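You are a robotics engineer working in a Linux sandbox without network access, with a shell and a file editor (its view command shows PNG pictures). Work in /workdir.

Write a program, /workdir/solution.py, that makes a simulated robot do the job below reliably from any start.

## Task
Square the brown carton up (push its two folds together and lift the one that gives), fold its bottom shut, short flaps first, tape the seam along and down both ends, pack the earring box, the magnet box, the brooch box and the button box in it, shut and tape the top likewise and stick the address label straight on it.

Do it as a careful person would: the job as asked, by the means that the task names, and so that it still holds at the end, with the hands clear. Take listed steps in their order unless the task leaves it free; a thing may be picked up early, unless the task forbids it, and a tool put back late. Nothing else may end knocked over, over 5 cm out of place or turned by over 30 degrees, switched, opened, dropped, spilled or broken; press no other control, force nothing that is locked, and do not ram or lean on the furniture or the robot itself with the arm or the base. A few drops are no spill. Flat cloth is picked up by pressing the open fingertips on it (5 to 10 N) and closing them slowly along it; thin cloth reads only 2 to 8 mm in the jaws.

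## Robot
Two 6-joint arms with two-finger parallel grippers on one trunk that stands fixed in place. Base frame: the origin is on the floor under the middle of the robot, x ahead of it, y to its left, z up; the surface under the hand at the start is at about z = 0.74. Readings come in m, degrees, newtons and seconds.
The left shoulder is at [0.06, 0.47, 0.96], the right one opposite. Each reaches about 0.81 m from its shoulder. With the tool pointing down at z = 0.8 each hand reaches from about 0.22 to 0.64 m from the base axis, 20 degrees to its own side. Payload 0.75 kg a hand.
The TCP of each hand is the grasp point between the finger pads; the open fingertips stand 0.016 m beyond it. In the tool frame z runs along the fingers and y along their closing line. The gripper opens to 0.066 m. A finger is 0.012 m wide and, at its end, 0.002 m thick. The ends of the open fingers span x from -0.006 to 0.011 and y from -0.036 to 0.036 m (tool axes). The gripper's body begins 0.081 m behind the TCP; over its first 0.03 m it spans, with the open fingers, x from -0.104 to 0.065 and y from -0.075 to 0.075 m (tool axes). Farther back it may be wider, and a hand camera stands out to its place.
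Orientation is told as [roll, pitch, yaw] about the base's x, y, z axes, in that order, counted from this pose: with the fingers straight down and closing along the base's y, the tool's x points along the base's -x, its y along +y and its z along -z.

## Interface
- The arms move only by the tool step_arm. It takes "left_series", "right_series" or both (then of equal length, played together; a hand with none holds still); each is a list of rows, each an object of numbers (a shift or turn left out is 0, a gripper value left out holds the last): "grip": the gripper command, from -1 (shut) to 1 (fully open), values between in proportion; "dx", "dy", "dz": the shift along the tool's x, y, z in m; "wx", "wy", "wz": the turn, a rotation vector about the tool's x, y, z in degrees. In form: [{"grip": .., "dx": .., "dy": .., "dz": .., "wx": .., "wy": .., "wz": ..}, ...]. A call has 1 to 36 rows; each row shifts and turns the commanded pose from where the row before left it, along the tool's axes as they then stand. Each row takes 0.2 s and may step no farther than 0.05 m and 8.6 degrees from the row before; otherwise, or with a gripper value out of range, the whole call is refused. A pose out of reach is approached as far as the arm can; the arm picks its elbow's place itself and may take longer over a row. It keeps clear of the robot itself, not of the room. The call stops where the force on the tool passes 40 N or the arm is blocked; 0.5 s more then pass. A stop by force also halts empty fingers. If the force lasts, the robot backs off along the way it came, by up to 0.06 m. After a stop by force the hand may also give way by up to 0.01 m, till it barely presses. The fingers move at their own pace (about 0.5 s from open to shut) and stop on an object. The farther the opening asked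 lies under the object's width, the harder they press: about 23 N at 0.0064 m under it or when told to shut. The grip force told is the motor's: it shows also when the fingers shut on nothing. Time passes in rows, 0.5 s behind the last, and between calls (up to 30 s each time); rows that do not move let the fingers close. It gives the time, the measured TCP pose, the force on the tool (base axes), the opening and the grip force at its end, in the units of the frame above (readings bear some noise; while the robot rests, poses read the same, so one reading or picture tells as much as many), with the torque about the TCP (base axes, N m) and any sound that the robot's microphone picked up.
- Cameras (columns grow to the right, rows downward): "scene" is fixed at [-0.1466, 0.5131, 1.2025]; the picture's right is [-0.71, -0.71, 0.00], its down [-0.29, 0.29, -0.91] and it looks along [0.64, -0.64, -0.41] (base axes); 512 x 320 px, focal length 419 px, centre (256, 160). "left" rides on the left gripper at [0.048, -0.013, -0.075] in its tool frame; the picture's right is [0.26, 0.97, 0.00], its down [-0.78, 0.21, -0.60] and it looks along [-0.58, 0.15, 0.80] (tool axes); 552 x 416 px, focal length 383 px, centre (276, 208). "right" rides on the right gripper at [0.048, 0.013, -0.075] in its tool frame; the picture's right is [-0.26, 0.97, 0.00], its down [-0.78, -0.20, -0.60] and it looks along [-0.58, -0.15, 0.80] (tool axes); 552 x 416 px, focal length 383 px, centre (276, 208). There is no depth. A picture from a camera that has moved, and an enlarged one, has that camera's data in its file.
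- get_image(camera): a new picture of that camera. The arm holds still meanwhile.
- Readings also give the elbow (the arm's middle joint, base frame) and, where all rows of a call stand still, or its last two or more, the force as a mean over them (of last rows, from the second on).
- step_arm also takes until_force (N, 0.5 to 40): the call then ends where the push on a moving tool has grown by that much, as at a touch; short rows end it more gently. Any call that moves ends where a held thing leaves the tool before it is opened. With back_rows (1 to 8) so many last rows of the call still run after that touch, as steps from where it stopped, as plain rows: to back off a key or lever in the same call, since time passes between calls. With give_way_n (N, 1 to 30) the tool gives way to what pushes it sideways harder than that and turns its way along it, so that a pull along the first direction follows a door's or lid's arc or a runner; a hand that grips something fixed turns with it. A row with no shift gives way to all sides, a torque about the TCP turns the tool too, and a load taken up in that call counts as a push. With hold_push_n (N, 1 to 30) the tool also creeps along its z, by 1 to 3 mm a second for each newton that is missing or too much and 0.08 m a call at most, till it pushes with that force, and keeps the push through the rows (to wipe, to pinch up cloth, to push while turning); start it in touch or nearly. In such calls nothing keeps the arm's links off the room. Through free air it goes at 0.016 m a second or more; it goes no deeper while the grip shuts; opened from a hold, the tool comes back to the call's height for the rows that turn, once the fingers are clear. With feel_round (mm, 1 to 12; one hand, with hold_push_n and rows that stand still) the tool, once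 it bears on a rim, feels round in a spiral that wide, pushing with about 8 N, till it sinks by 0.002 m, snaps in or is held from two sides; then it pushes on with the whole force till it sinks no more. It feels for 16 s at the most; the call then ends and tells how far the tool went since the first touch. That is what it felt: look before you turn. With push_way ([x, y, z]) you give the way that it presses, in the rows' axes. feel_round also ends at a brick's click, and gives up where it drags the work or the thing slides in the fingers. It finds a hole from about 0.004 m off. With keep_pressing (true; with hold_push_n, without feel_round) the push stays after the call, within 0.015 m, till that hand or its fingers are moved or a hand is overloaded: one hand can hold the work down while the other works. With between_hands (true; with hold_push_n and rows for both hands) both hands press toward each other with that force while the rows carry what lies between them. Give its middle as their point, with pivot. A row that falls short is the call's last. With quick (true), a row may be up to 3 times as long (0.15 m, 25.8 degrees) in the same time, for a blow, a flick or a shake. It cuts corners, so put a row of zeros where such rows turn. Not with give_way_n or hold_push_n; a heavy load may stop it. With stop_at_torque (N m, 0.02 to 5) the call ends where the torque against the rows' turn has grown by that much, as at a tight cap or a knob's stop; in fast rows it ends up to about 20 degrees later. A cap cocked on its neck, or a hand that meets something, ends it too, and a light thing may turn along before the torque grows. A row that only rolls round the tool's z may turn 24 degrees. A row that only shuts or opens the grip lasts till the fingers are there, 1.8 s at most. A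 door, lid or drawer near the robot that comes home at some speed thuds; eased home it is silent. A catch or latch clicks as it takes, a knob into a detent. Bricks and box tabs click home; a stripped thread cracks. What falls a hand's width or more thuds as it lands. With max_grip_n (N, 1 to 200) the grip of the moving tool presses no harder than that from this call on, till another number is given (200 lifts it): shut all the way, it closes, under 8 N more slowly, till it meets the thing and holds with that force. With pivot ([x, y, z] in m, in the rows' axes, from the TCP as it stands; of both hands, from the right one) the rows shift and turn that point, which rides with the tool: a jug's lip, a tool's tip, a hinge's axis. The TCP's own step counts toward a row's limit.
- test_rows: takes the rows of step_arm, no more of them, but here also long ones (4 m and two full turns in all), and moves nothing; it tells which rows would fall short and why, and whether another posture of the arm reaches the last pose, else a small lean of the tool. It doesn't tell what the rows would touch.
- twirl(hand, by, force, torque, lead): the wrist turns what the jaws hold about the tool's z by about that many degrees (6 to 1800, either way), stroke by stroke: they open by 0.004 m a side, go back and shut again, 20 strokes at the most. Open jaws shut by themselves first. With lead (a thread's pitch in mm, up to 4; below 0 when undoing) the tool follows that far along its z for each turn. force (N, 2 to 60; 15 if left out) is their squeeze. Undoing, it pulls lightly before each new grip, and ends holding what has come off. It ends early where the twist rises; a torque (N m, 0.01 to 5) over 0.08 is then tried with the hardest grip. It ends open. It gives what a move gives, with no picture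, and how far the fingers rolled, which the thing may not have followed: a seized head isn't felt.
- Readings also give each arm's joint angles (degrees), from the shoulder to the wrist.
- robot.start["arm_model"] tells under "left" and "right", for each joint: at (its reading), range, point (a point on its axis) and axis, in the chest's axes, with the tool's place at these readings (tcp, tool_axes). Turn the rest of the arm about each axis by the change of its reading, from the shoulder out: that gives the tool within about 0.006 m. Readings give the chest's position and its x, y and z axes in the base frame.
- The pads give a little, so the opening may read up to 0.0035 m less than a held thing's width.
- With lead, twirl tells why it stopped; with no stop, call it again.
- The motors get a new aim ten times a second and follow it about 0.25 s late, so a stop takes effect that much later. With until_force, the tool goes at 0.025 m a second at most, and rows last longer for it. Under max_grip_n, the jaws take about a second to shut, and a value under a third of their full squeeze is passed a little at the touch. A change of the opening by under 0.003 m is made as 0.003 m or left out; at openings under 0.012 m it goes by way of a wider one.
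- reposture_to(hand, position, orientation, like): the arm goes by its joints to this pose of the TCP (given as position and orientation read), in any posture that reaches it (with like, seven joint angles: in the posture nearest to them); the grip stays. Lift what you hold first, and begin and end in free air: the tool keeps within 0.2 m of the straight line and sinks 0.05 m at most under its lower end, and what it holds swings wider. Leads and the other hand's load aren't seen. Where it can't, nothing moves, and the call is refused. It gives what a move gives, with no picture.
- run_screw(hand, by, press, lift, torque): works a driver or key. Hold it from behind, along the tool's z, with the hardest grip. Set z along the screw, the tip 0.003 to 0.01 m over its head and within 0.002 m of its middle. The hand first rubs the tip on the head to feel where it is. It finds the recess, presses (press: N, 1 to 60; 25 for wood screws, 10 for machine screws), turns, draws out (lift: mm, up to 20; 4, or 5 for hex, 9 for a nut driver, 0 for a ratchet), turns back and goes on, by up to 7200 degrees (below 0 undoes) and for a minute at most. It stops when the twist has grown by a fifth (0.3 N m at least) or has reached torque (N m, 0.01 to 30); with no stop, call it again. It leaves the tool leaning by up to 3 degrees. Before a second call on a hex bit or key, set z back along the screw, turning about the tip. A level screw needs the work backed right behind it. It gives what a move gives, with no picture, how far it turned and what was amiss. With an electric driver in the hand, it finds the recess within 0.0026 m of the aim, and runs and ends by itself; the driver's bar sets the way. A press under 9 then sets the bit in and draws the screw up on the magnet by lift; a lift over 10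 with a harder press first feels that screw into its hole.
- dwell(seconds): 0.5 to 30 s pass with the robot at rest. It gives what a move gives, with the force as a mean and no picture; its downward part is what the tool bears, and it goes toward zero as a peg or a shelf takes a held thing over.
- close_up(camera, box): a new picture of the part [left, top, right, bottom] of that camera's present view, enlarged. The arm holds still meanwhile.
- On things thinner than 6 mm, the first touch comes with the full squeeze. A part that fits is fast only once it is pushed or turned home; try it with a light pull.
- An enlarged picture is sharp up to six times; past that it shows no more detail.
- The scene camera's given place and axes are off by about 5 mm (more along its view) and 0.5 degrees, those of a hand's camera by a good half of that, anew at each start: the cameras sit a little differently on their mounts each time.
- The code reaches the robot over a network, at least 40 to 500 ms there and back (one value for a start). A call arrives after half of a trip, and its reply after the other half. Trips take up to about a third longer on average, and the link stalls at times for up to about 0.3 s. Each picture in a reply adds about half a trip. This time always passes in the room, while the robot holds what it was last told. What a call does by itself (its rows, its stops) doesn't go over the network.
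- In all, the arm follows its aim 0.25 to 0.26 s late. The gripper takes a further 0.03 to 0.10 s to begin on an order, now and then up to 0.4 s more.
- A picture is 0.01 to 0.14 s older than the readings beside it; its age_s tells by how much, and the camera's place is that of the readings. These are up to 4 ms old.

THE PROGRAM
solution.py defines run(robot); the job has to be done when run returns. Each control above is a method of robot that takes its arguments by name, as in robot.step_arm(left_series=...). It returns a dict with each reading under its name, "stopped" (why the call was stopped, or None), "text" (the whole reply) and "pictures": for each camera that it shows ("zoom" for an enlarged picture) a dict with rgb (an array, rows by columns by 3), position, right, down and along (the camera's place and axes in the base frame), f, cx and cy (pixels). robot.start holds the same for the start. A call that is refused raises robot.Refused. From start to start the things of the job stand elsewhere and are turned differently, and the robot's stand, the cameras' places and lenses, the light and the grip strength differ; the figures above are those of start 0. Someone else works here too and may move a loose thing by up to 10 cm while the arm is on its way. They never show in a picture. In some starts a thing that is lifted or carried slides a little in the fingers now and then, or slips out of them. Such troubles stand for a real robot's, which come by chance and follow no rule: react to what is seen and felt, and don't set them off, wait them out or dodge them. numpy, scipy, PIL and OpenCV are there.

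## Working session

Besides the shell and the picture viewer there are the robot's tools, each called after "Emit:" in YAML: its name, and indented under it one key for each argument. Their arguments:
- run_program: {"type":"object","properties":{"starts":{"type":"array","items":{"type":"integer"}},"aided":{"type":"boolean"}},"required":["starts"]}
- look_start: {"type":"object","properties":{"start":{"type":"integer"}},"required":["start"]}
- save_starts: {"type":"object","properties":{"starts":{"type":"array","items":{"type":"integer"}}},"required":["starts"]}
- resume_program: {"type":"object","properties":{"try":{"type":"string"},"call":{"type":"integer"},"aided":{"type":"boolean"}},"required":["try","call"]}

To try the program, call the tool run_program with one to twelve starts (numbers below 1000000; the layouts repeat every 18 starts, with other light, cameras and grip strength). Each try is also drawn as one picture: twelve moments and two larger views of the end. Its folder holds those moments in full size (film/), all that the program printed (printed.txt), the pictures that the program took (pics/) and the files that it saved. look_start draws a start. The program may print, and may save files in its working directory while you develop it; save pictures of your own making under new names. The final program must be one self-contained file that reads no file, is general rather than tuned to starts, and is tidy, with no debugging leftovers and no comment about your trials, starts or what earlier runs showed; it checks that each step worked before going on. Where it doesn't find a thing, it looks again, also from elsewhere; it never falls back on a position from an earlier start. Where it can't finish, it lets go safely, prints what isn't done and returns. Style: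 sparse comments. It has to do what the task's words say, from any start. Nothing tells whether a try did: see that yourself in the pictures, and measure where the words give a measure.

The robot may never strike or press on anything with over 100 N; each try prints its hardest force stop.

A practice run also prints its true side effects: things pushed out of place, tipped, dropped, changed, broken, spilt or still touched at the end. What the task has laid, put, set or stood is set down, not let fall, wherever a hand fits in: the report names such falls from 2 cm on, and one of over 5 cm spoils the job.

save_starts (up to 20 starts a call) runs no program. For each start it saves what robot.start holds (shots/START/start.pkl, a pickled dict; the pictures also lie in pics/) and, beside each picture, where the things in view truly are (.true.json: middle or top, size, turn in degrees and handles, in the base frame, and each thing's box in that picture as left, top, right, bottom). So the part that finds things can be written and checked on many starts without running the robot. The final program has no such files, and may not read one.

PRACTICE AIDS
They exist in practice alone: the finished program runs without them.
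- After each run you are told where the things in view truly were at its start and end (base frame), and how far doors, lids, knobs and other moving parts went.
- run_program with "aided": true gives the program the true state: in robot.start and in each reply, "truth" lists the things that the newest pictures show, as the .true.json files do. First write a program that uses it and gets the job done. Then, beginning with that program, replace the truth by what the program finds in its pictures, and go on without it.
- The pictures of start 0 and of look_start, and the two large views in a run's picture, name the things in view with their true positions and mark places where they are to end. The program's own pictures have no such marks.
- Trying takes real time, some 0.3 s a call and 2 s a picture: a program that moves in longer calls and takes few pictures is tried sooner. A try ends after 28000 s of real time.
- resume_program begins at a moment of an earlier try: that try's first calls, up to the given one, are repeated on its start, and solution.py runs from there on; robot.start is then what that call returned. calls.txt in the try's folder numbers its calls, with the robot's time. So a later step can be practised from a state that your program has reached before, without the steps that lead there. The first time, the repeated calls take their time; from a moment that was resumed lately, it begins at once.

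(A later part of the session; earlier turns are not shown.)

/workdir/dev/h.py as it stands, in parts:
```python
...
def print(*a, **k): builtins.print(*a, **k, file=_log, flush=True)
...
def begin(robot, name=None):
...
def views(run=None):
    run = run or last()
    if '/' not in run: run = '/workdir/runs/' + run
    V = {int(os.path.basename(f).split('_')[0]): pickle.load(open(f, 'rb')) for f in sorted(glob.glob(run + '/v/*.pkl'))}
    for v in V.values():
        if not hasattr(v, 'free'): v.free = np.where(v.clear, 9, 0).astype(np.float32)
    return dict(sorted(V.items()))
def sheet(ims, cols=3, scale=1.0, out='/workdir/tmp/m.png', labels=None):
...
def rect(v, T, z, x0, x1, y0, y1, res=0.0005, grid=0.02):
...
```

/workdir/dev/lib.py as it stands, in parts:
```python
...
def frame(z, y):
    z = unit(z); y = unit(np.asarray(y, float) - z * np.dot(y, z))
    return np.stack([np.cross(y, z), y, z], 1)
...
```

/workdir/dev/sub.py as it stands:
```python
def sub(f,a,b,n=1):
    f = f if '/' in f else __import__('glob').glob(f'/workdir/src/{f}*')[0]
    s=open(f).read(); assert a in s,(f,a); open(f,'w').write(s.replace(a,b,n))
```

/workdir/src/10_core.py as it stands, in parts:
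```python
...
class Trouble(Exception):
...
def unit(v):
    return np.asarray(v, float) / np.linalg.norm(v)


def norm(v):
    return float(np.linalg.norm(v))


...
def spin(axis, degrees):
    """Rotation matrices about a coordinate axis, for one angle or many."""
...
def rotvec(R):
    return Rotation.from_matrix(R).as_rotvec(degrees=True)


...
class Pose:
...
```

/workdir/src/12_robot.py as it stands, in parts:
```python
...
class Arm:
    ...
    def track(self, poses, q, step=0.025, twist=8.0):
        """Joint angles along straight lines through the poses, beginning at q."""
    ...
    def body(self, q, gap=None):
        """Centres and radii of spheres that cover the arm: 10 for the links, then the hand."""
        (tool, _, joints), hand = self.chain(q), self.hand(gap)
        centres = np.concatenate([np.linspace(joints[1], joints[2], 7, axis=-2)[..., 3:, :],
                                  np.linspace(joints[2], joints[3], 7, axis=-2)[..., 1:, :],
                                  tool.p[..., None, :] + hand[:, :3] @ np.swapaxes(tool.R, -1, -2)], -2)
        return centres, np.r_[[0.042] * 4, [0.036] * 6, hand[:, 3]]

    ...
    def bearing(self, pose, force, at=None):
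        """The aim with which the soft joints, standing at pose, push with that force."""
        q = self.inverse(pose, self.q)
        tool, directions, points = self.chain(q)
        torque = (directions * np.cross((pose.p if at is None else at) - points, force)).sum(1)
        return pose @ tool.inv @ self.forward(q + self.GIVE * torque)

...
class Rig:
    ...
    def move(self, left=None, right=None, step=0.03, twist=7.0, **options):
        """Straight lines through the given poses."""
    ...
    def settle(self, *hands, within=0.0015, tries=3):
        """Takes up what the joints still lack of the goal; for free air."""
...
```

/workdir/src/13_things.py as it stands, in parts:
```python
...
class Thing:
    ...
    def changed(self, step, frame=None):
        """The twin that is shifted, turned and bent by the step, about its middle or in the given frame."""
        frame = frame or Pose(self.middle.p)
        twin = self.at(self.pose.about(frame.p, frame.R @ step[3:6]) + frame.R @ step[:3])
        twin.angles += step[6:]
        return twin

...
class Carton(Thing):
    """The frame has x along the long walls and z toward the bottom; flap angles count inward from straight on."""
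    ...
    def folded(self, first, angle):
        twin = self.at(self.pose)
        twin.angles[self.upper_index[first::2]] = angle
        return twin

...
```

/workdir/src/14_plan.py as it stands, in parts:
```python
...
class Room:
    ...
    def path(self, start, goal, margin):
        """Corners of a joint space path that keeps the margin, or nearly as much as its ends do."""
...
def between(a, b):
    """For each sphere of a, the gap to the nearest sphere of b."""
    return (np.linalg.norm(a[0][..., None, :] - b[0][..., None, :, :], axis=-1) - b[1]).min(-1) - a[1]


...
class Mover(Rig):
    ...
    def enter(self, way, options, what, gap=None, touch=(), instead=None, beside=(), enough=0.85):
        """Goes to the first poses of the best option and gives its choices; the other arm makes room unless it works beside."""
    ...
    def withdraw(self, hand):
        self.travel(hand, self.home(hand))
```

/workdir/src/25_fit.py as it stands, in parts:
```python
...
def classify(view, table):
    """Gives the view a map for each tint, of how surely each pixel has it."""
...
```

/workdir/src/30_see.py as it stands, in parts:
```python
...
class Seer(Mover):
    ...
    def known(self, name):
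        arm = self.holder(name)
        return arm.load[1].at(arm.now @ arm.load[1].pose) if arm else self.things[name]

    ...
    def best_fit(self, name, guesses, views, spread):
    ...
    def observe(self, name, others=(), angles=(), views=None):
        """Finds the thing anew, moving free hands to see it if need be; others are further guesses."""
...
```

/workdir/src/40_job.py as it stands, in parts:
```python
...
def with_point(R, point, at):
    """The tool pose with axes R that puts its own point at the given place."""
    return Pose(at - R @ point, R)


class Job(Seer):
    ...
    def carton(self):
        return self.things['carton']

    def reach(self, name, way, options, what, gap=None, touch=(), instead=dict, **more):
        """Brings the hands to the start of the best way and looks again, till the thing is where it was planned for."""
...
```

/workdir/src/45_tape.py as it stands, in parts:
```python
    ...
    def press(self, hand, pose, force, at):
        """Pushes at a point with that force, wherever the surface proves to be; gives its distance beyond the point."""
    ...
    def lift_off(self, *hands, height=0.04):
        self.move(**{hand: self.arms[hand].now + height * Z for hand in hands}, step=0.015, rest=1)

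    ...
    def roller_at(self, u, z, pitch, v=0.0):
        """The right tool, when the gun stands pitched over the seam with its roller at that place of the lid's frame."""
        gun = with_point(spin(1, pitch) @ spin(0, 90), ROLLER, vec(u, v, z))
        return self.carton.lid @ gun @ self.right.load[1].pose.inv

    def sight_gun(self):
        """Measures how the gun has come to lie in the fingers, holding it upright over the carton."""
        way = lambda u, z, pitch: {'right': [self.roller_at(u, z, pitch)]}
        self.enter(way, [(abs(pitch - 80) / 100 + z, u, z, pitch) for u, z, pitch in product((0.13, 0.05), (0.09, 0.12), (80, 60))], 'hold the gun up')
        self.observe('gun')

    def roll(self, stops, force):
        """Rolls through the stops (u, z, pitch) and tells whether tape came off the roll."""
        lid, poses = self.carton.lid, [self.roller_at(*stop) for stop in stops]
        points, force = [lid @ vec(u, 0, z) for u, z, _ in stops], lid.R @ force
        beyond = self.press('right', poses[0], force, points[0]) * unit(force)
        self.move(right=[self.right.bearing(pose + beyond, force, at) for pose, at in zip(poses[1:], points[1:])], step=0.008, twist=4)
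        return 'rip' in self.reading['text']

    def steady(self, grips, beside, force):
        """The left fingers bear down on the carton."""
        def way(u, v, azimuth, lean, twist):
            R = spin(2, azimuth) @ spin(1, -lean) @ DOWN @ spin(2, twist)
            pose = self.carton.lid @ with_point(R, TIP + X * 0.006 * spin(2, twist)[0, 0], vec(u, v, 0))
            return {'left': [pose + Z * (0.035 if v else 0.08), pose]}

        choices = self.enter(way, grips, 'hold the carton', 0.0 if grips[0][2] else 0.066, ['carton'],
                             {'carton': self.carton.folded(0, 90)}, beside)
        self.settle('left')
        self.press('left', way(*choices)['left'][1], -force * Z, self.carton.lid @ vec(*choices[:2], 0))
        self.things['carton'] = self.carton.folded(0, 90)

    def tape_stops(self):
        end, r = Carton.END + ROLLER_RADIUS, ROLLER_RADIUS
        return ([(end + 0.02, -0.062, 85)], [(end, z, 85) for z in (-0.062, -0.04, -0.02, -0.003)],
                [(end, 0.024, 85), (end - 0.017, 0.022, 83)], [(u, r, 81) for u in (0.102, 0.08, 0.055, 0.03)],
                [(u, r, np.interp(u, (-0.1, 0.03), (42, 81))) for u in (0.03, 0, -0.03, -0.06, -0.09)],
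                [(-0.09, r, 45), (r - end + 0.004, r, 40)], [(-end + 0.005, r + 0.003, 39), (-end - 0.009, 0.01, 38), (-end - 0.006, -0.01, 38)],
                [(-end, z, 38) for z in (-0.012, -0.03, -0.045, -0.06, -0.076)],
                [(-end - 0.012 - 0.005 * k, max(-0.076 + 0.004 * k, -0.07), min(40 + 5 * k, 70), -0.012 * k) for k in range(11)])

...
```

View /workdir/tmp/m.png

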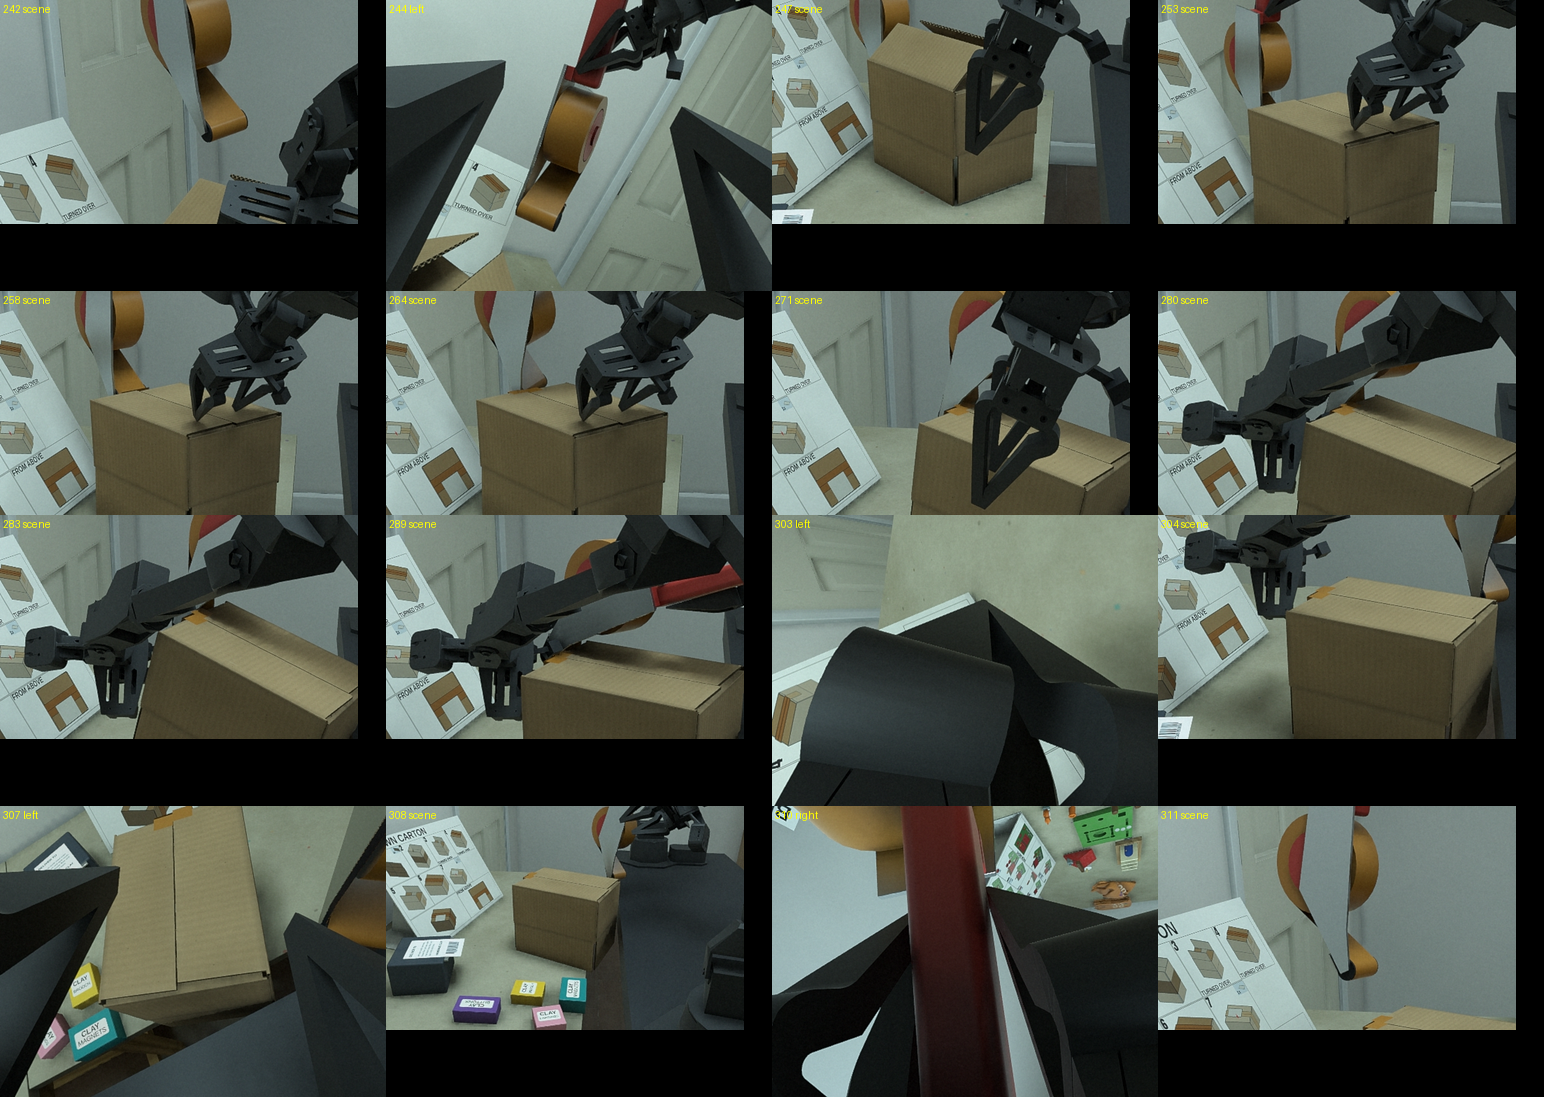

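```bash
cd /workdir; PYTHONPATH=dev python3 - <<'E'
s=open('src/45_tape.py').read()
a=s.index('    def roll('); b=s.index('    def steady(')
s=s[:a]+'''    def roll(self, stops, force):
        """Rolls through the stops (u, z, pitch), pressing with that force in the lid's frame."""
        lid, poses = self.carton.lid, [self.roller_at(*stop) for stop in stops]
        points, force = [lid @ vec(u, 0, z) for u, z, _ in stops], lid.R @ force
        beyond = self.press('right', poses[0], force, points[0]) * unit(force)
        for pose, at in zip(poses, points):
            self.move(right=self.right.bearing(pose + beyond, force, at), step=0.008, twist=4)
            print('     ', stops[0][0], np.round(lid.inv @ at * 1000), np.round(lid.inv @ self.known('gun').pose @ ROLLER * 1000), round(norm(beyond) * 1000), self.right.gap)
            if norm(self.known('gun').pose @ ROLLER - at) > 0.03 or not 0.018 < self.right.gap < 0.026:
                raise Trouble('the tape gun is caught')

'''+s[b:]
s=s.replace("[(end, 0.024, 85), (end - 0.017, 0.022, 83)], [(u, r, 81) for u in (0.102, 0.08, 0.055, 0.03)]","[(end, 0.026, 85), (0.086, 0.024, 82)], [(u, r, 81) for u in (0.086, 0.07, 0.05, 0.03)]")
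open('src/45_tape.py','w').write(s)
E
dev/go "gun_1" "spy(g,'roll','steady'); steps(g,'seal','seal')"; dev/dry 1 3
```

```text
#290 hold the gun up: [0.13, 0.09, 80] {r: (36, 62)} 0s
#291 put the tape gun back: [0, 0, 5] {r: (11, 18)} 0s
dry ok
```

```bash
cd /workdir; PYTHONPATH=dev python3 - <<'E'
from sub import sub
sub('25',"""        self.sure = self.agreement > 0.55 and max(*self.doubt[:3], *np.radians(self.doubt[3:6]) * size / 2) < 0.0026
""","""        self.blur = max(*self.doubt[:3], *np.radians(self.doubt[3:6]) * size / 2) if self.agreement > 0.55 else np.inf
        self.sure = self.blur < 0.0026
""")
sub('30',"if fit.sure and all(fit.doubt","if fit.blur < 0.0026 + 0.0004 * attempt and all(fit.doubt")
sub('30',"""            guesses = [guess.changed(vec(0, 0, 0, 0, swing, 0), arm.now) for guess in guesses for swing in (0, -9, 9)]
""","""            guesses = [guess.changed(vec(*spin(1, way)[0] * slid, 0, swing, 0), arm.now) for guess in guesses for swing in (0, -9, 9)
                       for way, slid in ((0, 0), (-45, 0.018), (-45, -0.018))]
""")
E
python3 - <<'E'
import sys; sys.path.insert(0,'/workdir/dev')
from p import *
g=begin(None,'/workdir/runs/068_start1/ck_trouble_1.pkl'); V=views('068_start1')
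print(GUN_GRIP.R[0], spin(1,-45)[0], spin(1,45)[0])
W=[classify(V[n],g.tables[V[n].name]) for n in (310,311)]
th=g.known('gun'); t=V[311].truth['red tape gun']
f=g.best_fit('gun',[th],W,g.HELD)
G=f.thing.pose.inv@g.right.now
print(round(f.agreement,2),len(f.hits),f.doubt,f.sure,'grip',G.p, rotvec(G.R@GUN_GRIP.R.T))
print(' centre',f.thing.pose.inv@(g.gauge@vec(*t['centre'])),'handle',f.thing.pose.inv@(g.gauge@vec(*t['handles'][0])))
E
```

```text
[ 0.6018 -0.      0.7986] [ 0.7071  0.     -0.7071] [0.7071 0.     0.7071]
0.82 47 [0.0028 0.0012 0.0028 0.895  2.1476 1.0206] False grip [-0.0722 -0.0177 -0.0006] [-0.568   5.6275  1.5938]
 centre [ 0.0003 -0.0029 -0.0027] handle [-0.0941 -0.0189  0.0012]
```

```bash
cd /workdir; PYTHONPATH=dev python3 - <<'E'
from sub import sub
sub('30',"""[guess.changed(vec(*spin(1, way)[0] * slid, 0, swing, 0), arm.now) for guess in guesses for swing in (0, -9, 9)
                       for way, slid in ((0, 0), (-45, 0.018), (-45, -0.018))]
""","""[guess.changed(vec(slid, 0, slid, 0, swing, 0), arm.now)
                       for guess, slid, swing in product(guesses, (0, -0.013, 0.013), (0, -9, 9))]
""")
E
dev/dry 1 1
```

```text
dry ok
```

Emit:
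resume_program:
  try: "066_start1"
  call: 238
  aided: true

```text
start 1: the program ran to its end; ended at 747 s after 96 calls; force stops 0; side effects: none; picture: runs/069_start1/film.png
truly, at the start (base frame, m): brown carton middle [0.426, -0.021, 0.742], turned -97.0 degrees; earring box middle [0.309, 0.33, 0.753], turned -161.0 degrees; brown carton inside top [0.384, -0.016, 0.818], turned -97.0 degrees; magnet box middle [0.36, 0.175, 0.755], turned -72.0 degrees; brooch box middle [0.467, 0.209, 0.752], turned 169.0 degrees; button box middle [0.445, 0.319, 0.754], turned 4.0 degrees; address label middle [0.567, 0.21, 0.815], turned -76.0 degrees; brown carton front bottom flap middle [0.34, -0.011, 0.742], turned to 0.0 degrees (shut 90.0, open 0.0); brown carton left bottom flap middle [0.348, 0.018, 0.748], turned to 0.0 degrees (shut 90.0, open 0.0); brown carton back bottom flap middle [0.323, -0.16, 0.751], turned to 0.0 degrees (shut 90.0, open 0.0); brown carton left wall middle [0.43, 0.009, 0.748], turned to 2.0 degrees (shut 90.0, open 0.0); brown carton back wall middle [0.409, -0.17, 0.751], turned to 178.0 degrees (shut 90.0, open 0.0); brown carton left top flap middle [0.511, -0.001, 0.748], turned to 0.0 degrees (shut 90.0, open 0.0); brown carton front top flap middle [0.512, -0.031, 0.742], turned to 0.0 degrees (shut 90.0, open 0.0); brown carton back top flap middle [0.495, -0.18, 0.751], turned to 0.0 degrees (shut 90.0, open 0.0); carton leaflet middle [0.684, -0.096, 0.873], turned -101.0 degrees
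truly, at the end (base frame, m): brown carton middle [0.415, -0.199, 0.849], turned 69.0 degrees; earring box middle [0.309, 0.33, 0.753], turned -161.0 degrees; brown carton inside top [0.404, -0.112, 0.845], turned 69.0 degrees; magnet box middle [0.271, 0.249, 0.755], turned -88.0 degrees; brooch box middle [0.361, 0.252, 0.752], turned -90.0 degrees; button box middle [0.445, 0.319, 0.754], turned 4.0 degrees; address label middle [0.568, 0.21, 0.815], turned -76.0 degrees; red tape gun middle [0.497, -0.436, 0.769], turned 24.0 degrees; brown carton front top flap middle [0.496, -0.229, 0.849], turned to 1.0 degrees (shut 90.0, open 0.0); brown carton right wall middle [0.445, -0.123, 0.955], turned to 87.6 degrees (shut 90.0, open 0.0); brown carton right bottom flap middle [0.403, -0.107, 0.917], turned to 90.0 degrees (shut 90.0, open 0.0); brown carton front bottom flap middle [0.384, -0.146, 0.847], turned to 90.2 degrees (shut 90.0, open 0.0); brown carton right top flap middle [0.521, -0.153, 0.955], turned to 0.4 degrees (shut 90.0, open 0.0); brown carton back bottom flap middle [0.412, -0.074, 0.85], turned to 90.3 degrees (shut 90.0, open 0.0); brown carton back top flap middle [0.551, -0.087, 0.848], turned to 0.6 degrees (shut 90.0, open 0.0); brown carton back wall middle [0.471, -0.055, 0.848], turned to 92.4 degrees (shut 90.0, open 0.0)
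truly, parts that move: brown carton front bottom flap turns from 90 (shut) to 0 (open) degrees: 0 at the start, 0 to 90.3 on the way, 90.2 at the end; brown carton left bottom flap turns from 90 (shut) to 0 (open) degrees: 0 at the start, 0 to 90.3 on the way, 90 at the end; brown carton back bottom flap turns from 90 (shut) to 0 (open) degrees: 0 at the start, 0 to 90.3 on the way, 90.3 at the end; brown carton left wall turns from 90 (shut) to 0 (open) degrees: 2 at the start, 2 to 87.6 on the way, 87.6 at the end; brown carton back wall turns from 90 (shut) to 0 (open) degrees: 178 at the start, 92.4 to 178 on the way, 92.4 at the end; brown carton left top flap turns from 90 (shut) to 0 (open) degrees: 0 at the start, 0 to 1.3 on the way, 1.3 at the end; brown carton front top flap turns from 90 (shut) to 0 (open) degrees: 0 at the start, 0 to 1 on the way, 1 at the end; brown carton back top flap turns from 90 (shut) to 0 (open) degrees: 0 at the start, -2.9 to 0.6 on the way, 0.6 at the end
```

```bash
cd /workdir; cat $(dev/L)/log.txt | cut -c1-260; dev/sv -c 4 -s 0.7 -20
```

```text
== seal 238
#238 hold the gun up: [0.13, 0.09, 80] {r: (36, 39)} 0s
   obs #241-244 gun [510,-243,1160] yaw -93 d26 a0.61/93 s1.2 err [2,-3,0] 2s
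#244 tape the seam: [] {r: (39, 25)} 0s
   unm #247-247 carton [401,-138,865] yaw -42 roll 0 [87,51,85,51,90,2,0,0,0] d1 a0.84/96 s1.8 err [1,-3,0] -0.0  0s
#249 hold the carton: [-0.07, 0, 0, 42, 0] {l: (33, 17)} 0s
   steady -> None #253 [398,-139,866] yaw -42 roll 0 [87,90,90,90,90,2,0,-3,1] F [-2,0,26] [-4,-1,-3] gap 0.0218 gun true-model [-3,0,0] roller [141,3,-62]
      0.121 [121.   0. -62.] [113.   0. -62.] 6 0.0218
   TEXT 258 ['heard: rip']
      0.121 [121.   0. -40.] [111.  -2. -43.] 6 0.0222
   TEXT 259 ['heard: rip']
      0.121 [121.   0. -20.] [110.  -1. -22.] 6 0.0222
   TEXT 260 ['heard: rip']
      0.121 [121.   0.  -3.] [109.  -1.  -6.] 6 0.0222
   roll -> None #261 [398,-139,866] yaw -42 roll 0 [87,90,90,90,90,2,0,-3,1] F [-3,2,25] [5,-2,-12] gap 0.0222 gun true-model [-1,0,1] roller [109,-1,-6]
   TEXT 263 ['heard: rip']
      0.086 [86.  0. 12.] [87.  2. 15.] 2 0.0218
   TEXT 266 ['heard: rip']
      0.086 [70.  0. 12.] [72. -2. 15.] 2 0.0218
   TEXT 267 ['heard: rip']
      0.086 [50.  0. 12.] [53. -1. 15.] 2 0.0218
   TEXT 268 ['heard: rip']
      0.086 [30.  0. 12.] [32. -0. 15.] 2 0.0218
   roll -> None #269 [398,-139,866] yaw -42 roll 0 [87,90,90,90,90,2,0,-3,1] F [-3,4,24] [11,6,6] gap 0.0218 gun true-model [-4,0,-1] roller [32,0,15]
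      0.03 [30.  0. 12.] [29. -6. 16.] 3 0.0218
   TEXT 275 ['heard: rip']
      0.03 [ 0.  0. 12.] [ 5. -1. 15.] 3 0.0218
   TEXT 276 ['heard: rip']
      0.03 [-30.   0.  12.] [-26.  -1.  15.] 3 0.0218
   TEXT 277 ['heard: rip']
      0.03 [-60.   0.  12.] [-58.   0.  13.] 3 0.0218
   TEXT 278 ['heard: rip']
      0.03 [-90.   0.  12.] [-89.  -1.  12.] 3 0.0218
   roll -> None #279 [401,-136,866] yaw -42 roll 0 [87,90,90,90,90,2,0,0,1] F [3,-3,0] [0,-12,-1] gap 0.0218 gun true-model [-2,2,-2] roller [-89,-1,12]
#279 hold the carton: [0.02, 0.055, -45, 60, -90] {l: (18, 13)} 1s
   steady -> None #283 [400,-137,866] yaw -42 roll 0 [87,90,90,90,90,2,0,-1,1] F [1,2,20] [0,-6,2] gap 0.0218 gun true-model [-2,2,-1] roller [-92,0,12]
      -0.09 [-90.   0.  12.] [-91.   2.  12.] 0 0.0218
   TEXT 286 ['heard: rip']
      -0.09 [-104.    0.   12.] [-106.   -0.   11.] 0 0.0218
   roll -> None #287 [400,-137,866] yaw -42 roll 0 [87,90,90,90,90,2,0,-1,1] F [-1,3,19] [0,-14,-1] gap 0.0218 gun true-model [-2,3,-1] roller [-106,0,11]
      -0.121 [-121.    0.  -12.] [-118.   -1.  -12.] 2 0.0218
      -0.121 [-121.    0.  -30.] [-117.   -2.  -30.] 2 0.0218
      -0.121 [-121.    0.  -45.] [-117.   -1.  -45.] 2 0.0218
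      -0.121 [-121.    0.  -60.] [-117.   -1.  -61.] 2 0.0218
      -0.121 [-121.    0.  -76.] [-117.   -2.  -77.] 2 0.0218
   roll -> None #296 [401,-138,865] yaw -42 roll 0 [87,90,90,90,90,2,0,-1,1] F [-2,3,18] [-3,4,0] gap 0.0218 gun true-model [-2,2,-4] roller [-117,-2,-77]
   TEXT 302 ['heard: snap']
   TEXT 307 ['heard: thud']
   obs #305-317 carton [441,-130,851] yaw -109 roll 93 [88,89,86,90,90,1,1,0,0] d313 a0.78/597 s1.0 err [16,-9,-10] 4.0  22s
#317 hold the gun up: [0.13, 0.09, 80] {r: (32, 53)} 0s
   obs #319-326 gun [387,-272,1139] yaw -106 d7 a0.75/131 s1.8 err [0,-2,2] 2s
#326 put the tape gun back: [0, 0, 15] {r: (19, 46)} 0s
   obs #332-334 gun [492,-441,772] yaw 24 d8 a0.82/61 s1.5 err [2,-2,-1] 0.6 0s
MARK seal_1 call 334 069_start1
[241, 242, 244, 247, 253, 261, 269, 279, 283, 287, 296, 305, 306, 309, 310, 312, 313, 316, 317, 319, 320, 321, 324, 326, 332, 333, 334]
```

View /workdir/tmp/m.png

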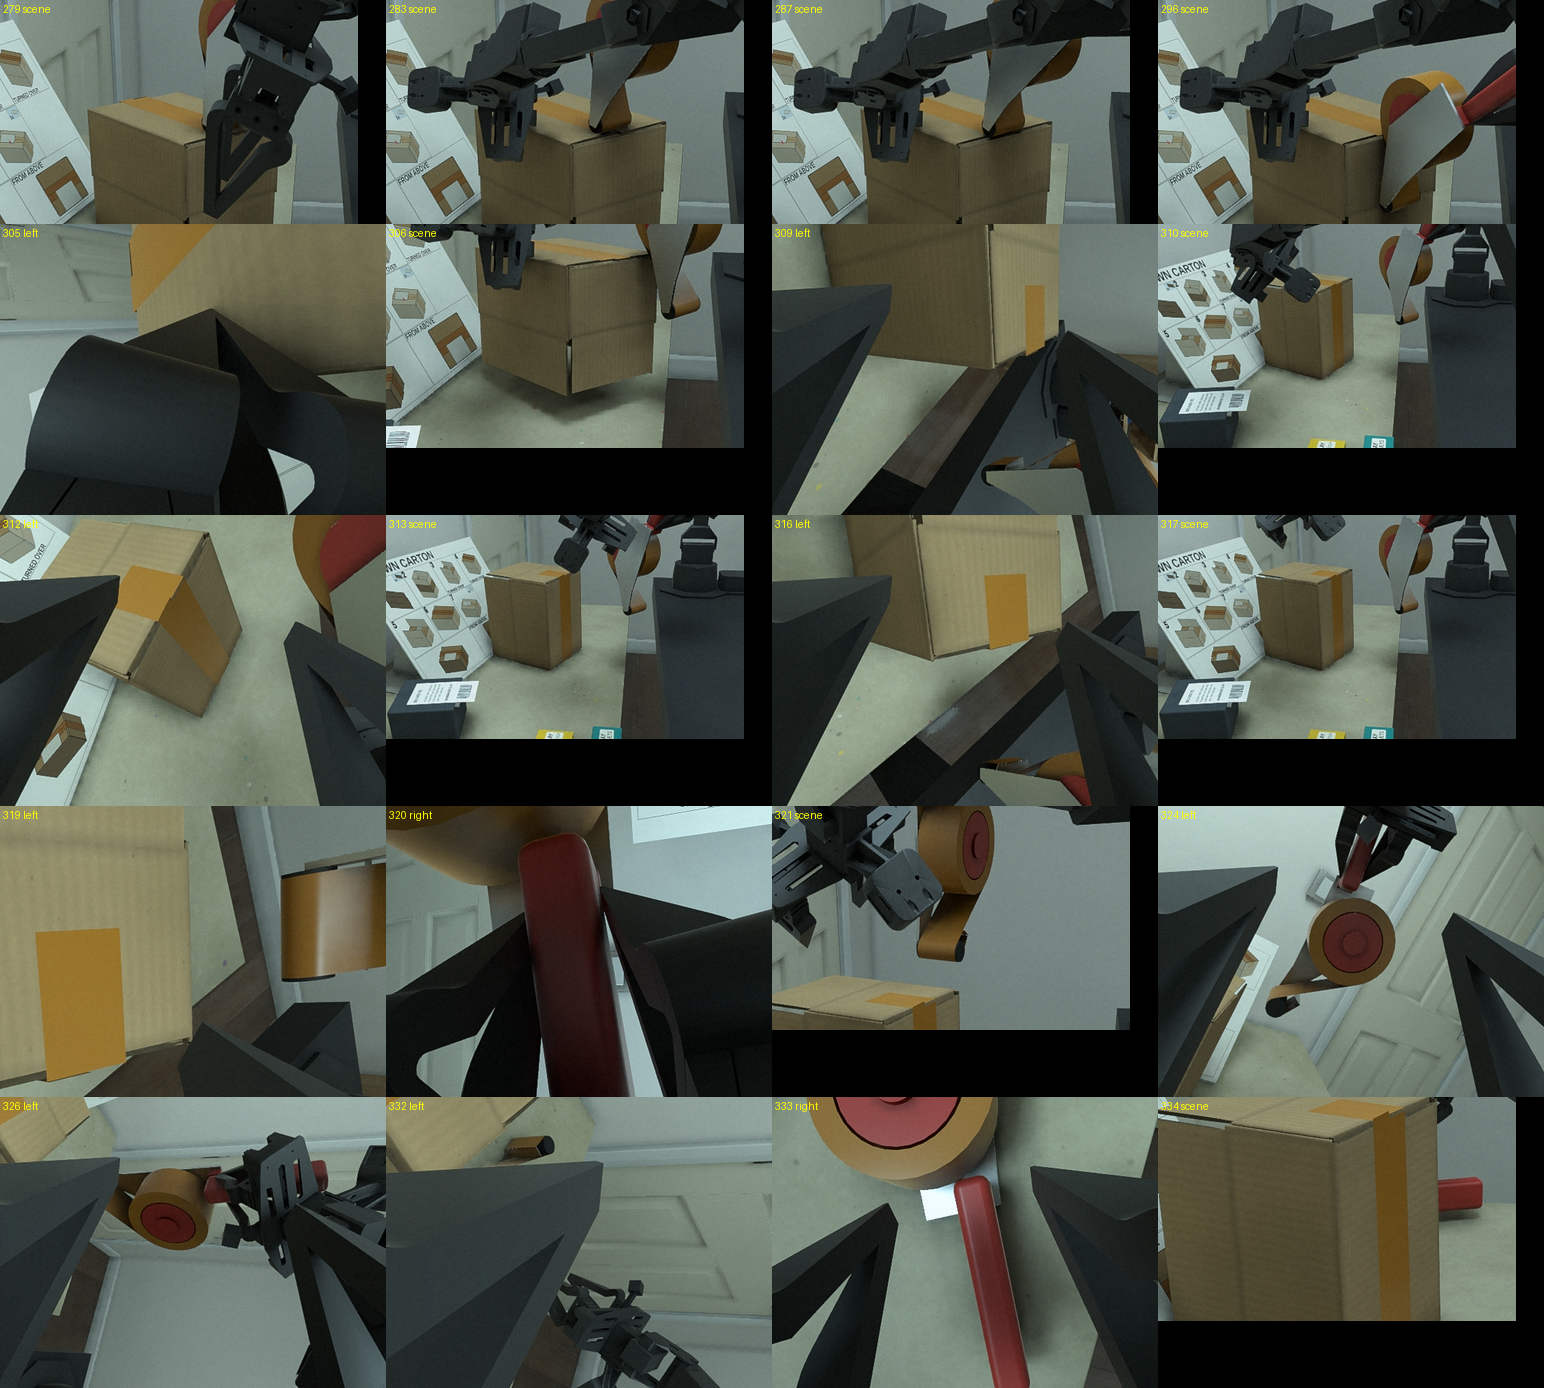

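```bash
cd /workdir
PYTHONPATH=dev python3 - <<'E'
s=open('src/45_tape.py').read()
a=s.index('    def steady(')
s=s[:a]+'''    def steady(self, way, options, gap, force, *stops):
        """The left hand bears down on the carton, clear of the gun's way through the stops; way gives its axes, point and place."""
        def poses(*choices):
            R, point, at = way(*choices)
            on = self.carton.lid @ with_point(R, point, at)
            return {'left': [on + Z * (0.035 if at[1] else 0.08), on]}

        beside = self.right.track([self.right.goal] + [self.roller_at(*stop) for stop in stops], self.right.q)[::2]
        choices = self.enter(poses, options, 'hold the carton', gap, ['carton'], {'carton': self.carton.folded(0, 90)}, beside)
        self.settle('left')
        self.press('left', poses(*choices)['left'][1], -force * Z, self.carton.lid @ way(*choices)[2])
        self.things['carton'] = self.carton.folded(0, 90)

    def hold_seam(self, *stops):
        way = lambda u, lean: (spin(1, -lean) @ DOWN, TIP + 0.006 * X, u * X)
        self.steady(way, [(abs(u + 0.06) * 10 + abs(lean - 42) / 50, u, lean) for u in (-0.06, -0.07) for lean in (42, 35, 50)], 0.066, 16, *stops)

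    def hold_edge(self, *stops):
        """A fingertip would dig into the board, so the back of a finger lies on the upper edge."""
        def way(u, azimuth, lean, side):
            R = spin(2, azimuth) @ spin(1, -lean) @ DOWN @ spin(2, 90 * side)
            return R, vec(0.003, -0.015 * side, -0.016), vec(u, Carton.SIDE - 0.003, 0)

        options = [(abs(u) * 3 + (lean - 72) / 50 + (azimuth + 90) / 200, u, azimuth, lean, side)
                   for u, azimuth, lean, side in product((-0.02, 0, 0.03), (-45, -55, -65, -75), (72, 77), (1, -1))]
        self.steady(way, options, 0.0, 18, *stops)

    END, TOP = Carton.END + ROLLER_RADIUS, ROLLER_RADIUS
    START = [(END + 0.02, -0.062, 85)]
    UP = [(END, -0.062, 85), (END, -0.04, 85), (END, -0.02, 85), (END, -0.003, 85)]
    OVER = [(END, 0.026, 85), (0.086, 0.024, 82)]
    FIRST = [(0.086, TOP, 81), (0.07, TOP, 81), (0.05, TOP, 81), (0.03, TOP, 81)]
    SECOND = [(0.03, TOP, 81), (0, TOP, 72), (-0.03, TOP, 63), (-0.06, TOP, 54), (-0.09, TOP, 45)]
    LAST = [(-0.09, TOP, 45), (-0.104, TOP, 40)]
    ROUND = [(0.005 - END, TOP + 0.003, 39), (-END - 0.009, 0.01, 38), (-END - 0.006, -0.01, 38)]
    DOWN = [(-END, -0.012, 38), (-END, -0.03, 38), (-END, -0.045, 38), (-END, -0.06, 38), (-END, -0.076, 38)]
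    AWAY = [(-0.133 - 0.005 * k, max(-0.076 + 0.004 * k, -0.07), min(40 + 5 * k, 70), -0.012 * k) for k in range(11)]

    def gun_way(self, *parts):
        return [self.roller_at(*stop) for part in parts for stop in part]

    def tape(self):
        self.sight_gun()
        way = lambda: {'right': self.gun_way(self.START, self.UP, self.OVER, self.FIRST, self.SECOND, self.ROUND, self.DOWN, self.AWAY)}
        self.reach('carton', way, [(0,)], 'tape the seam', None, ['table'], lambda: {'carton': self.carton.folded(0, 90)})
        self.hold_seam(*self.UP, *self.OVER, *self.FIRST)
        self.roll(self.UP, -6 * X)
        self.move(right=self.gun_way(self.OVER), step=0.008)
        self.roll(self.FIRST, -8 * Z)
        self.lift_off('left')
        self.withdraw('left')
        self.roll(self.SECOND, -8 * Z)

    def tape2(self):
        self.hold_edge(*self.LAST, *self.ROUND, *self.DOWN, *self.AWAY)
        self.roll(self.LAST, -6 * Z)
        self.move(right=self.gun_way(self.ROUND), step=0.005)
        self.roll(self.DOWN, 5 * X)

    def tape3(self):
        for pose in self.gun_way(self.AWAY):
            self.move(right=pose, step=0.008, twist=4)
            print(self.right.force.round(), self.left.force.round())
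            if 'snap' in self.reading['text']:
                break
        self.lift_off('left')
        self.lift_off('right')
        self.observe('carton')
'''
open('src/45_tape.py','w').write(s)
E
python3 -c "
import numpy as np,sys; sys.path.insert(0,'dev')
from h import *
for side in (1,-1):
    R=spin(1,-72)@DOWN@spin(2,90*side); print(side, R@vec(0,-0.015*side,0))"
dev/go "gun_1" "spy(g,'hold_seam','hold_edge','tape2','tape3'); g.tape(); mark(g,'t1'); g.tape2(); mark(g,'t2'); g.tape3(); mark(g,'t3'); g.sight_gun(); g.return_gun()"; dev/dry 1 60 | grep -v '^  '
```

```text
1 [-0.0046 -0.     -0.0143]
-1 [-0.0046  0.     -0.0143]
#238 hold the gun up: [0.13, 0.09, 80] {r: (36, 39)} 0s
#240 tape the seam: [] {r: (32, 25)} 0s
#243 hold the carton: [-0.06, 50] {l: (34, 20)} 0s
#264 hold the carton: [-0.02, -45, 72, -1] {l: (21, 15)} 1s
[  3.   0. -10.] [ 3. -4. -3.]
[  3.   0. -10.] [ 3. -4. -3.]
[  3.   0. -10.] [ 3. -4. -3.]
[  3.   0. -10.] [ 3. -4. -3.]
[  3.   0. -10.] [ 3. -4. -3.]
[  3.   0. -10.] [ 3. -4. -3.]
[  3.   0. -10.] [ 3. -4. -3.]
[  3.   0. -10.] [ 3. -4. -3.]
[  3.   0. -10.] [ 3. -4. -3.]
[  3.   0. -10.] [ 3. -4. -3.]
[  3.   0. -10.] [ 3. -4. -3.]
#290 hold the gun up: [0.13, 0.09, 80] {r: (36, 62)} 0s
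#291 put the tape gun back: [0, 0, 5] {r: (11, 18)} 0s
dry ok
```

Emit:
resume_program:
  try: "066_start1"
  call: 238
  aided: true

```text
start 1: the program ran to its end; ended at 668 s after 70 calls; force stops 0; side effects: order gun is still touched; picture: runs/070_start1/film.png
truly, at the start (base frame, m): brown carton middle [0.426, -0.021, 0.742], turned -97.0 degrees; earring box middle [0.309, 0.33, 0.753], turned -161.0 degrees; brown carton inside top [0.384, -0.016, 0.818], turned -97.0 degrees; magnet box middle [0.36, 0.175, 0.755], turned -72.0 degrees; brooch box middle [0.467, 0.209, 0.752], turned 169.0 degrees; button box middle [0.445, 0.319, 0.754], turned 4.0 degrees; address label middle [0.567, 0.21, 0.815], turned -76.0 degrees; brown carton front bottom flap middle [0.34, -0.011, 0.742], turned to 0.0 degrees (shut 90.0, open 0.0); brown carton left bottom flap middle [0.348, 0.018, 0.748], turned to 0.0 degrees (shut 90.0, open 0.0); brown carton back bottom flap middle [0.323, -0.16, 0.751], turned to 0.0 degrees (shut 90.0, open 0.0); brown carton left wall middle [0.43, 0.009, 0.748], turned to 2.0 degrees (shut 90.0, open 0.0); brown carton back wall middle [0.409, -0.17, 0.751], turned to 178.0 degrees (shut 90.0, open 0.0); brown carton left top flap middle [0.511, -0.001, 0.748], turned to 0.0 degrees (shut 90.0, open 0.0); brown carton front top flap middle [0.512, -0.031, 0.742], turned to 0.0 degrees (shut 90.0, open 0.0); brown carton back top flap middle [0.495, -0.18, 0.751], turned to 0.0 degrees (shut 90.0, open 0.0); carton leaflet middle [0.684, -0.096, 0.873], turned -101.0 degrees
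truly, at the end (base frame, m): brown carton middle [0.35, -0.189, 0.864], turned -41.0 degrees; earring box middle [0.309, 0.33, 0.753], turned -161.0 degrees; brown carton inside top [0.4, -0.132, 0.906], turned -41.0 degrees; magnet box middle [0.271, 0.249, 0.755], turned -88.0 degrees; brooch box middle [0.361, 0.252, 0.752], turned -90.0 degrees; button box middle [0.445, 0.319, 0.754], turned 4.0 degrees; address label middle [0.568, 0.21, 0.815], turned -76.0 degrees; red tape gun middle [0.516, -0.234, 1.151], turned -36.0 degrees; brown carton back bottom flap middle [0.431, -0.107, 0.912], turned to 90.3 degrees (shut 90.0, open 0.0); brown carton back wall middle [0.456, -0.078, 0.864], turned to 92.6 degrees (shut 90.0, open 0.0); brown carton left bottom flap middle [0.35, -0.089, 0.908], turned to 90.0 degrees (shut 90.0, open 0.0); brown carton left wall middle [0.323, -0.063, 0.864], turned to 87.4 degrees (shut 90.0, open 0.0); brown carton front bottom flap middle [0.375, -0.16, 0.912], turned to 90.2 degrees (shut 90.0, open 0.0); brown carton back top flap middle [0.456, -0.078, 0.778], turned to -0.5 degrees (shut 90.0, open 0.0); brown carton right wall middle [0.483, -0.204, 0.864], turned to 87.4 degrees (shut 90.0, open 0.0); carton leaflet middle [0.684, -0.096, 0.873], turned -101.0 degrees
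truly, parts that move: brown carton front bottom flap turns from 90 (shut) to 0 (open) degrees: 0 at the start, 0 to 90.4 on the way, 90.2 at the end; brown carton left bottom flap turns from 90 (shut) to 0 (open) degrees: 0 at the start, 0 to 90.3 on the way, 90 at the end; brown carton back bottom flap turns from 90 (shut) to 0 (open) degrees: 0 at the start, 0 to 90.3 on the way, 90.3 at the end; brown carton left wall turns from 90 (shut) to 0 (open) degrees: 2 at the start, 2 to 87.4 on the way, 87.4 at the end; brown carton back wall turns from 90 (shut) to 0 (open) degrees: 178 at the start, 92.6 to 178 on the way, 92.6 at the end; brown carton left top flap turns from 90 (shut) to 0 (open) degrees: 0 at the start, 0 to 1.3 on the way, 1.3 at the end; brown carton front top flap turns from 90 (shut) to 0 (open) degrees: 0 at the start, 0 to 0 on the way, 0 at the end; brown carton back top flap turns from 90 (shut) to 0 (open) degrees: 0 at the start, -1.2 to 0.4 on the way, -0.5 at the end
```

```bash
cd /workdir; cat $(dev/L)/log.txt | grep -v '^      ' | cut -c1-260; dev/sv -c 4 -s 0.7 -12
```

```text
#238 hold the gun up: [0.13, 0.09, 80] {r: (36, 39)} 0s
   obs #241-244 gun [512,-240,1158] yaw -81 d16 a0.64/99 s1.2 err [2,-2,-1] 2s
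#244 tape the seam: [] {r: (37, 25)} 0s
   unm #247-247 carton [401,-138,865] yaw -42 roll 0 [87,51,85,51,90,2,0,0,0] d1 a0.84/96 s1.8 err [1,-3,-1] -0.0  0s
#251 hold the carton: [-0.06, 50] {l: (33, 26)} 0s
   hold_seam -> None #254 [400,-135,865] yaw -42 roll 0 [87,90,90,90,90,2,0,0,1] F [1,-5,20] [-4,-2,-2] gap 0.0218 gun true-model [-3,-1,0] roller [139,0,-63]
   TEXT 259 ['heard: rip']
   TEXT 260 ['heard: rip']
   TEXT 261 ['heard: rip']
   TEXT 263 ['heard: rip']
   TEXT 266 ['heard: rip']
   TEXT 267 ['heard: rip']
   TEXT 268 ['heard: rip']
   TEXT 272 ['heard: rip']
   TEXT 274 ['heard: rip']
   TEXT 275 ['heard: rip']
   TEXT 276 ['heard: rip']
   TEXT 277 ['heard: rip']
MARK t1 call 277 070_start1
#277 hold the carton: [-0.02, -45, 72, -1] {l: (21, 15)} 0s
   hold_edge -> None #281 [400,-136,866] yaw -42 roll 0 [87,90,90,90,90,2,0,0,1] F [-10,12,25] [0,-4,2] gap 0.0218 gun true-model [-2,1,-1] roller [-92,-1,12]
   TEXT 284 ['heard: rip']
   tape2 -> None #292 [399,-137,865] yaw -42 roll 0 [87,90,90,90,90,2,0,-1,1] F [-7,7,24] [-3,3,0] gap 0.0218 gun true-model [-2,2,-4] roller [-119,-3,-77]
MARK t2 call 292 070_start1
[ -0.   3. -11.] [-7.  7. 25.]
[-1. 16. -6.] [-6.  6. 25.]
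[-1. 14. -6.] [-6.  7. 25.]
   TEXT 296 ['heard: snap']
[-1. 16. -4.] [-6.  6. 25.]
   obs #299-304 carton [400,-136,866] yaw -42 roll 0 [87,90,85,82,90,1,0,1,1] d11 a0.90/272 s1.5 err [0,-1,0] -0.1 [0,0,0,-8,0,0,0,1,0] 2s
   tape3 -> None #305 [400,-135,866] yaw -42 roll 0 [87,90,85,90,90,1,0,0,1] F [12,-7,-1] [0,5,-7] gap 0.0218 gun true-model [-2,3,-4] roller [-152,-38,-23]
MARK t3 call 305 070_start1
#305 hold the gun up: [0.13, 0.09, 80] {r: (48, 67)} 0s
   obs #307-308 gun [514,-240,1156] yaw -41 d0 a0.76/16 s3.7 err [4,-3,2] 2s
TROUBLE the gun is not to be seen
MARK trouble_1 call 308 070_start1
[241, 242, 244, 247, 254, 281, 292, 299, 300, 303, 304, 305, 307, 308]
```

View /workdir/tmp/m.png

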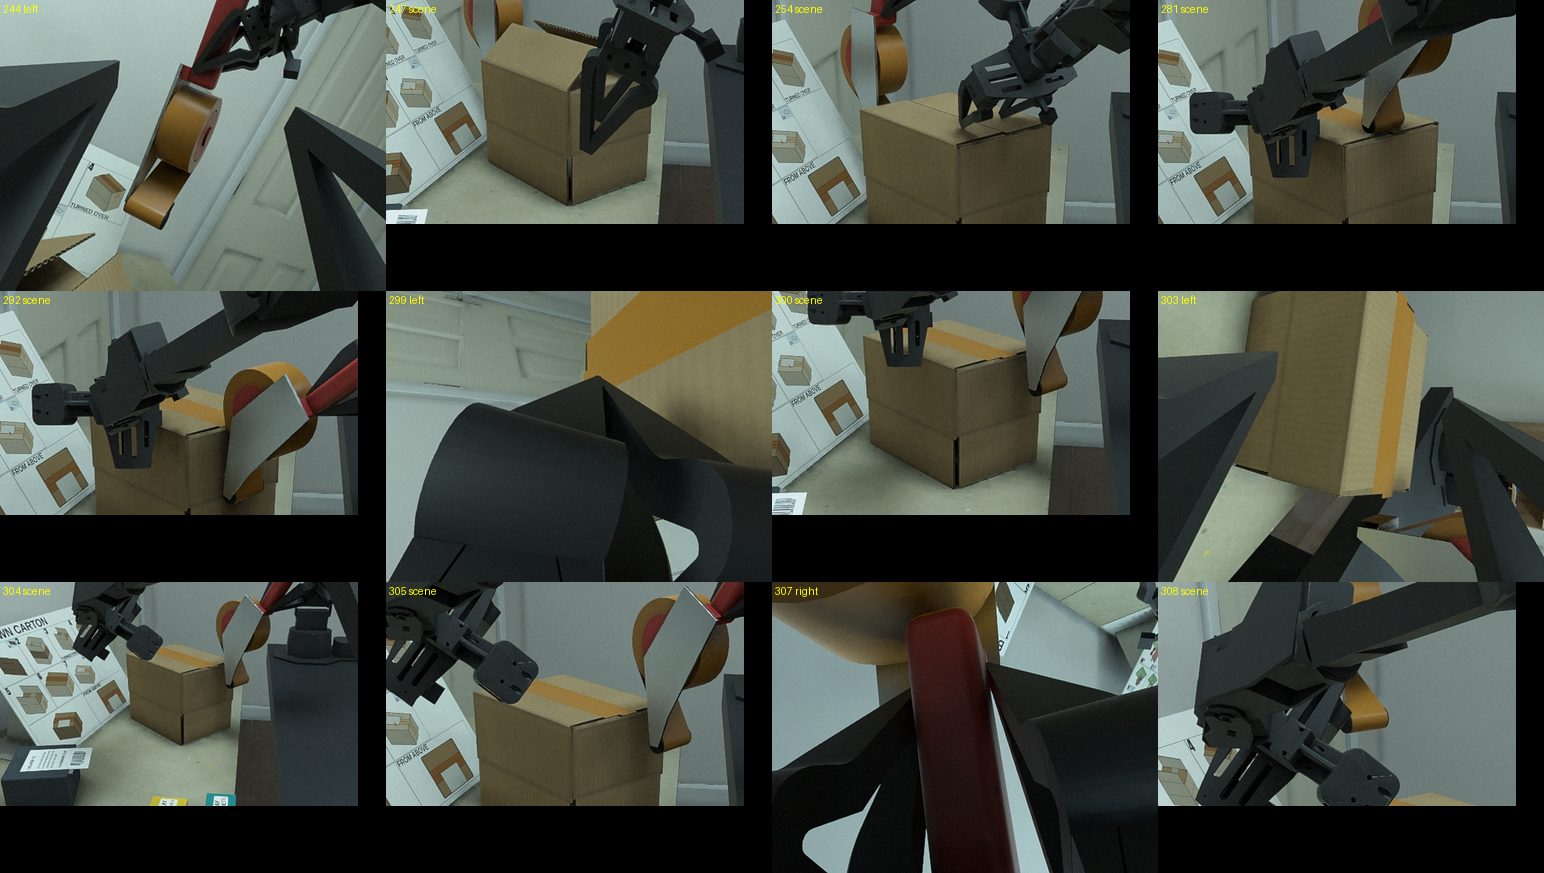

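```bash
cd /workdir; PYTHONPATH=dev python3 - <<'E'
from sub import sub
sub('30',"between((line, 0), other.body(other.q)).min() > 0.02","between((line, 0), [part[:35] for part in other.body(other.q)]).min() > 0.02")
E
cat > tmp/e.py <<'E'
import sys; sys.path.insert(0,'/workdir/dev')
from p import *
g=begin(None,'t3'); V=views('070_start1'); lid=g.carton.lid; ims=[]
def faces(lid):
    return {'top':lid,'near':lid@Pose((-Carton.END,0,0),spin(1,-90))@Pose((0,0,0),spin(2,0)),'far':lid@Pose((Carton.END,0,0),spin(1,90))}
F=faces(lid)
for n,k,b in ((305,'near',(-0.12,0.02)),(300,'near',(-0.12,0.02)),(305,'top',(-0.12,0.12)),(303,'top',(-0.12,0.12))):
    im=rect(V[n],F[k],0,*b,-0.09,0.09,0.0005,grid=0)
    a=np.log(cv2.GaussianBlur(im.astype(np.float32),(0,0),1.5)+4); d=a[...,0]-a[...,2]
    ims+= [cv2.convertScaleAbs(im,alpha=1.5), cv2.applyColorMap(np.clip((d-0.2)*200,0,255).astype(np.uint8),cv2.COLORMAP_VIRIDIS)[...,::-1].copy()]
sheet(ims,4,0.8)
E
python3 tmp/e.py
```

```text
(no output)
```

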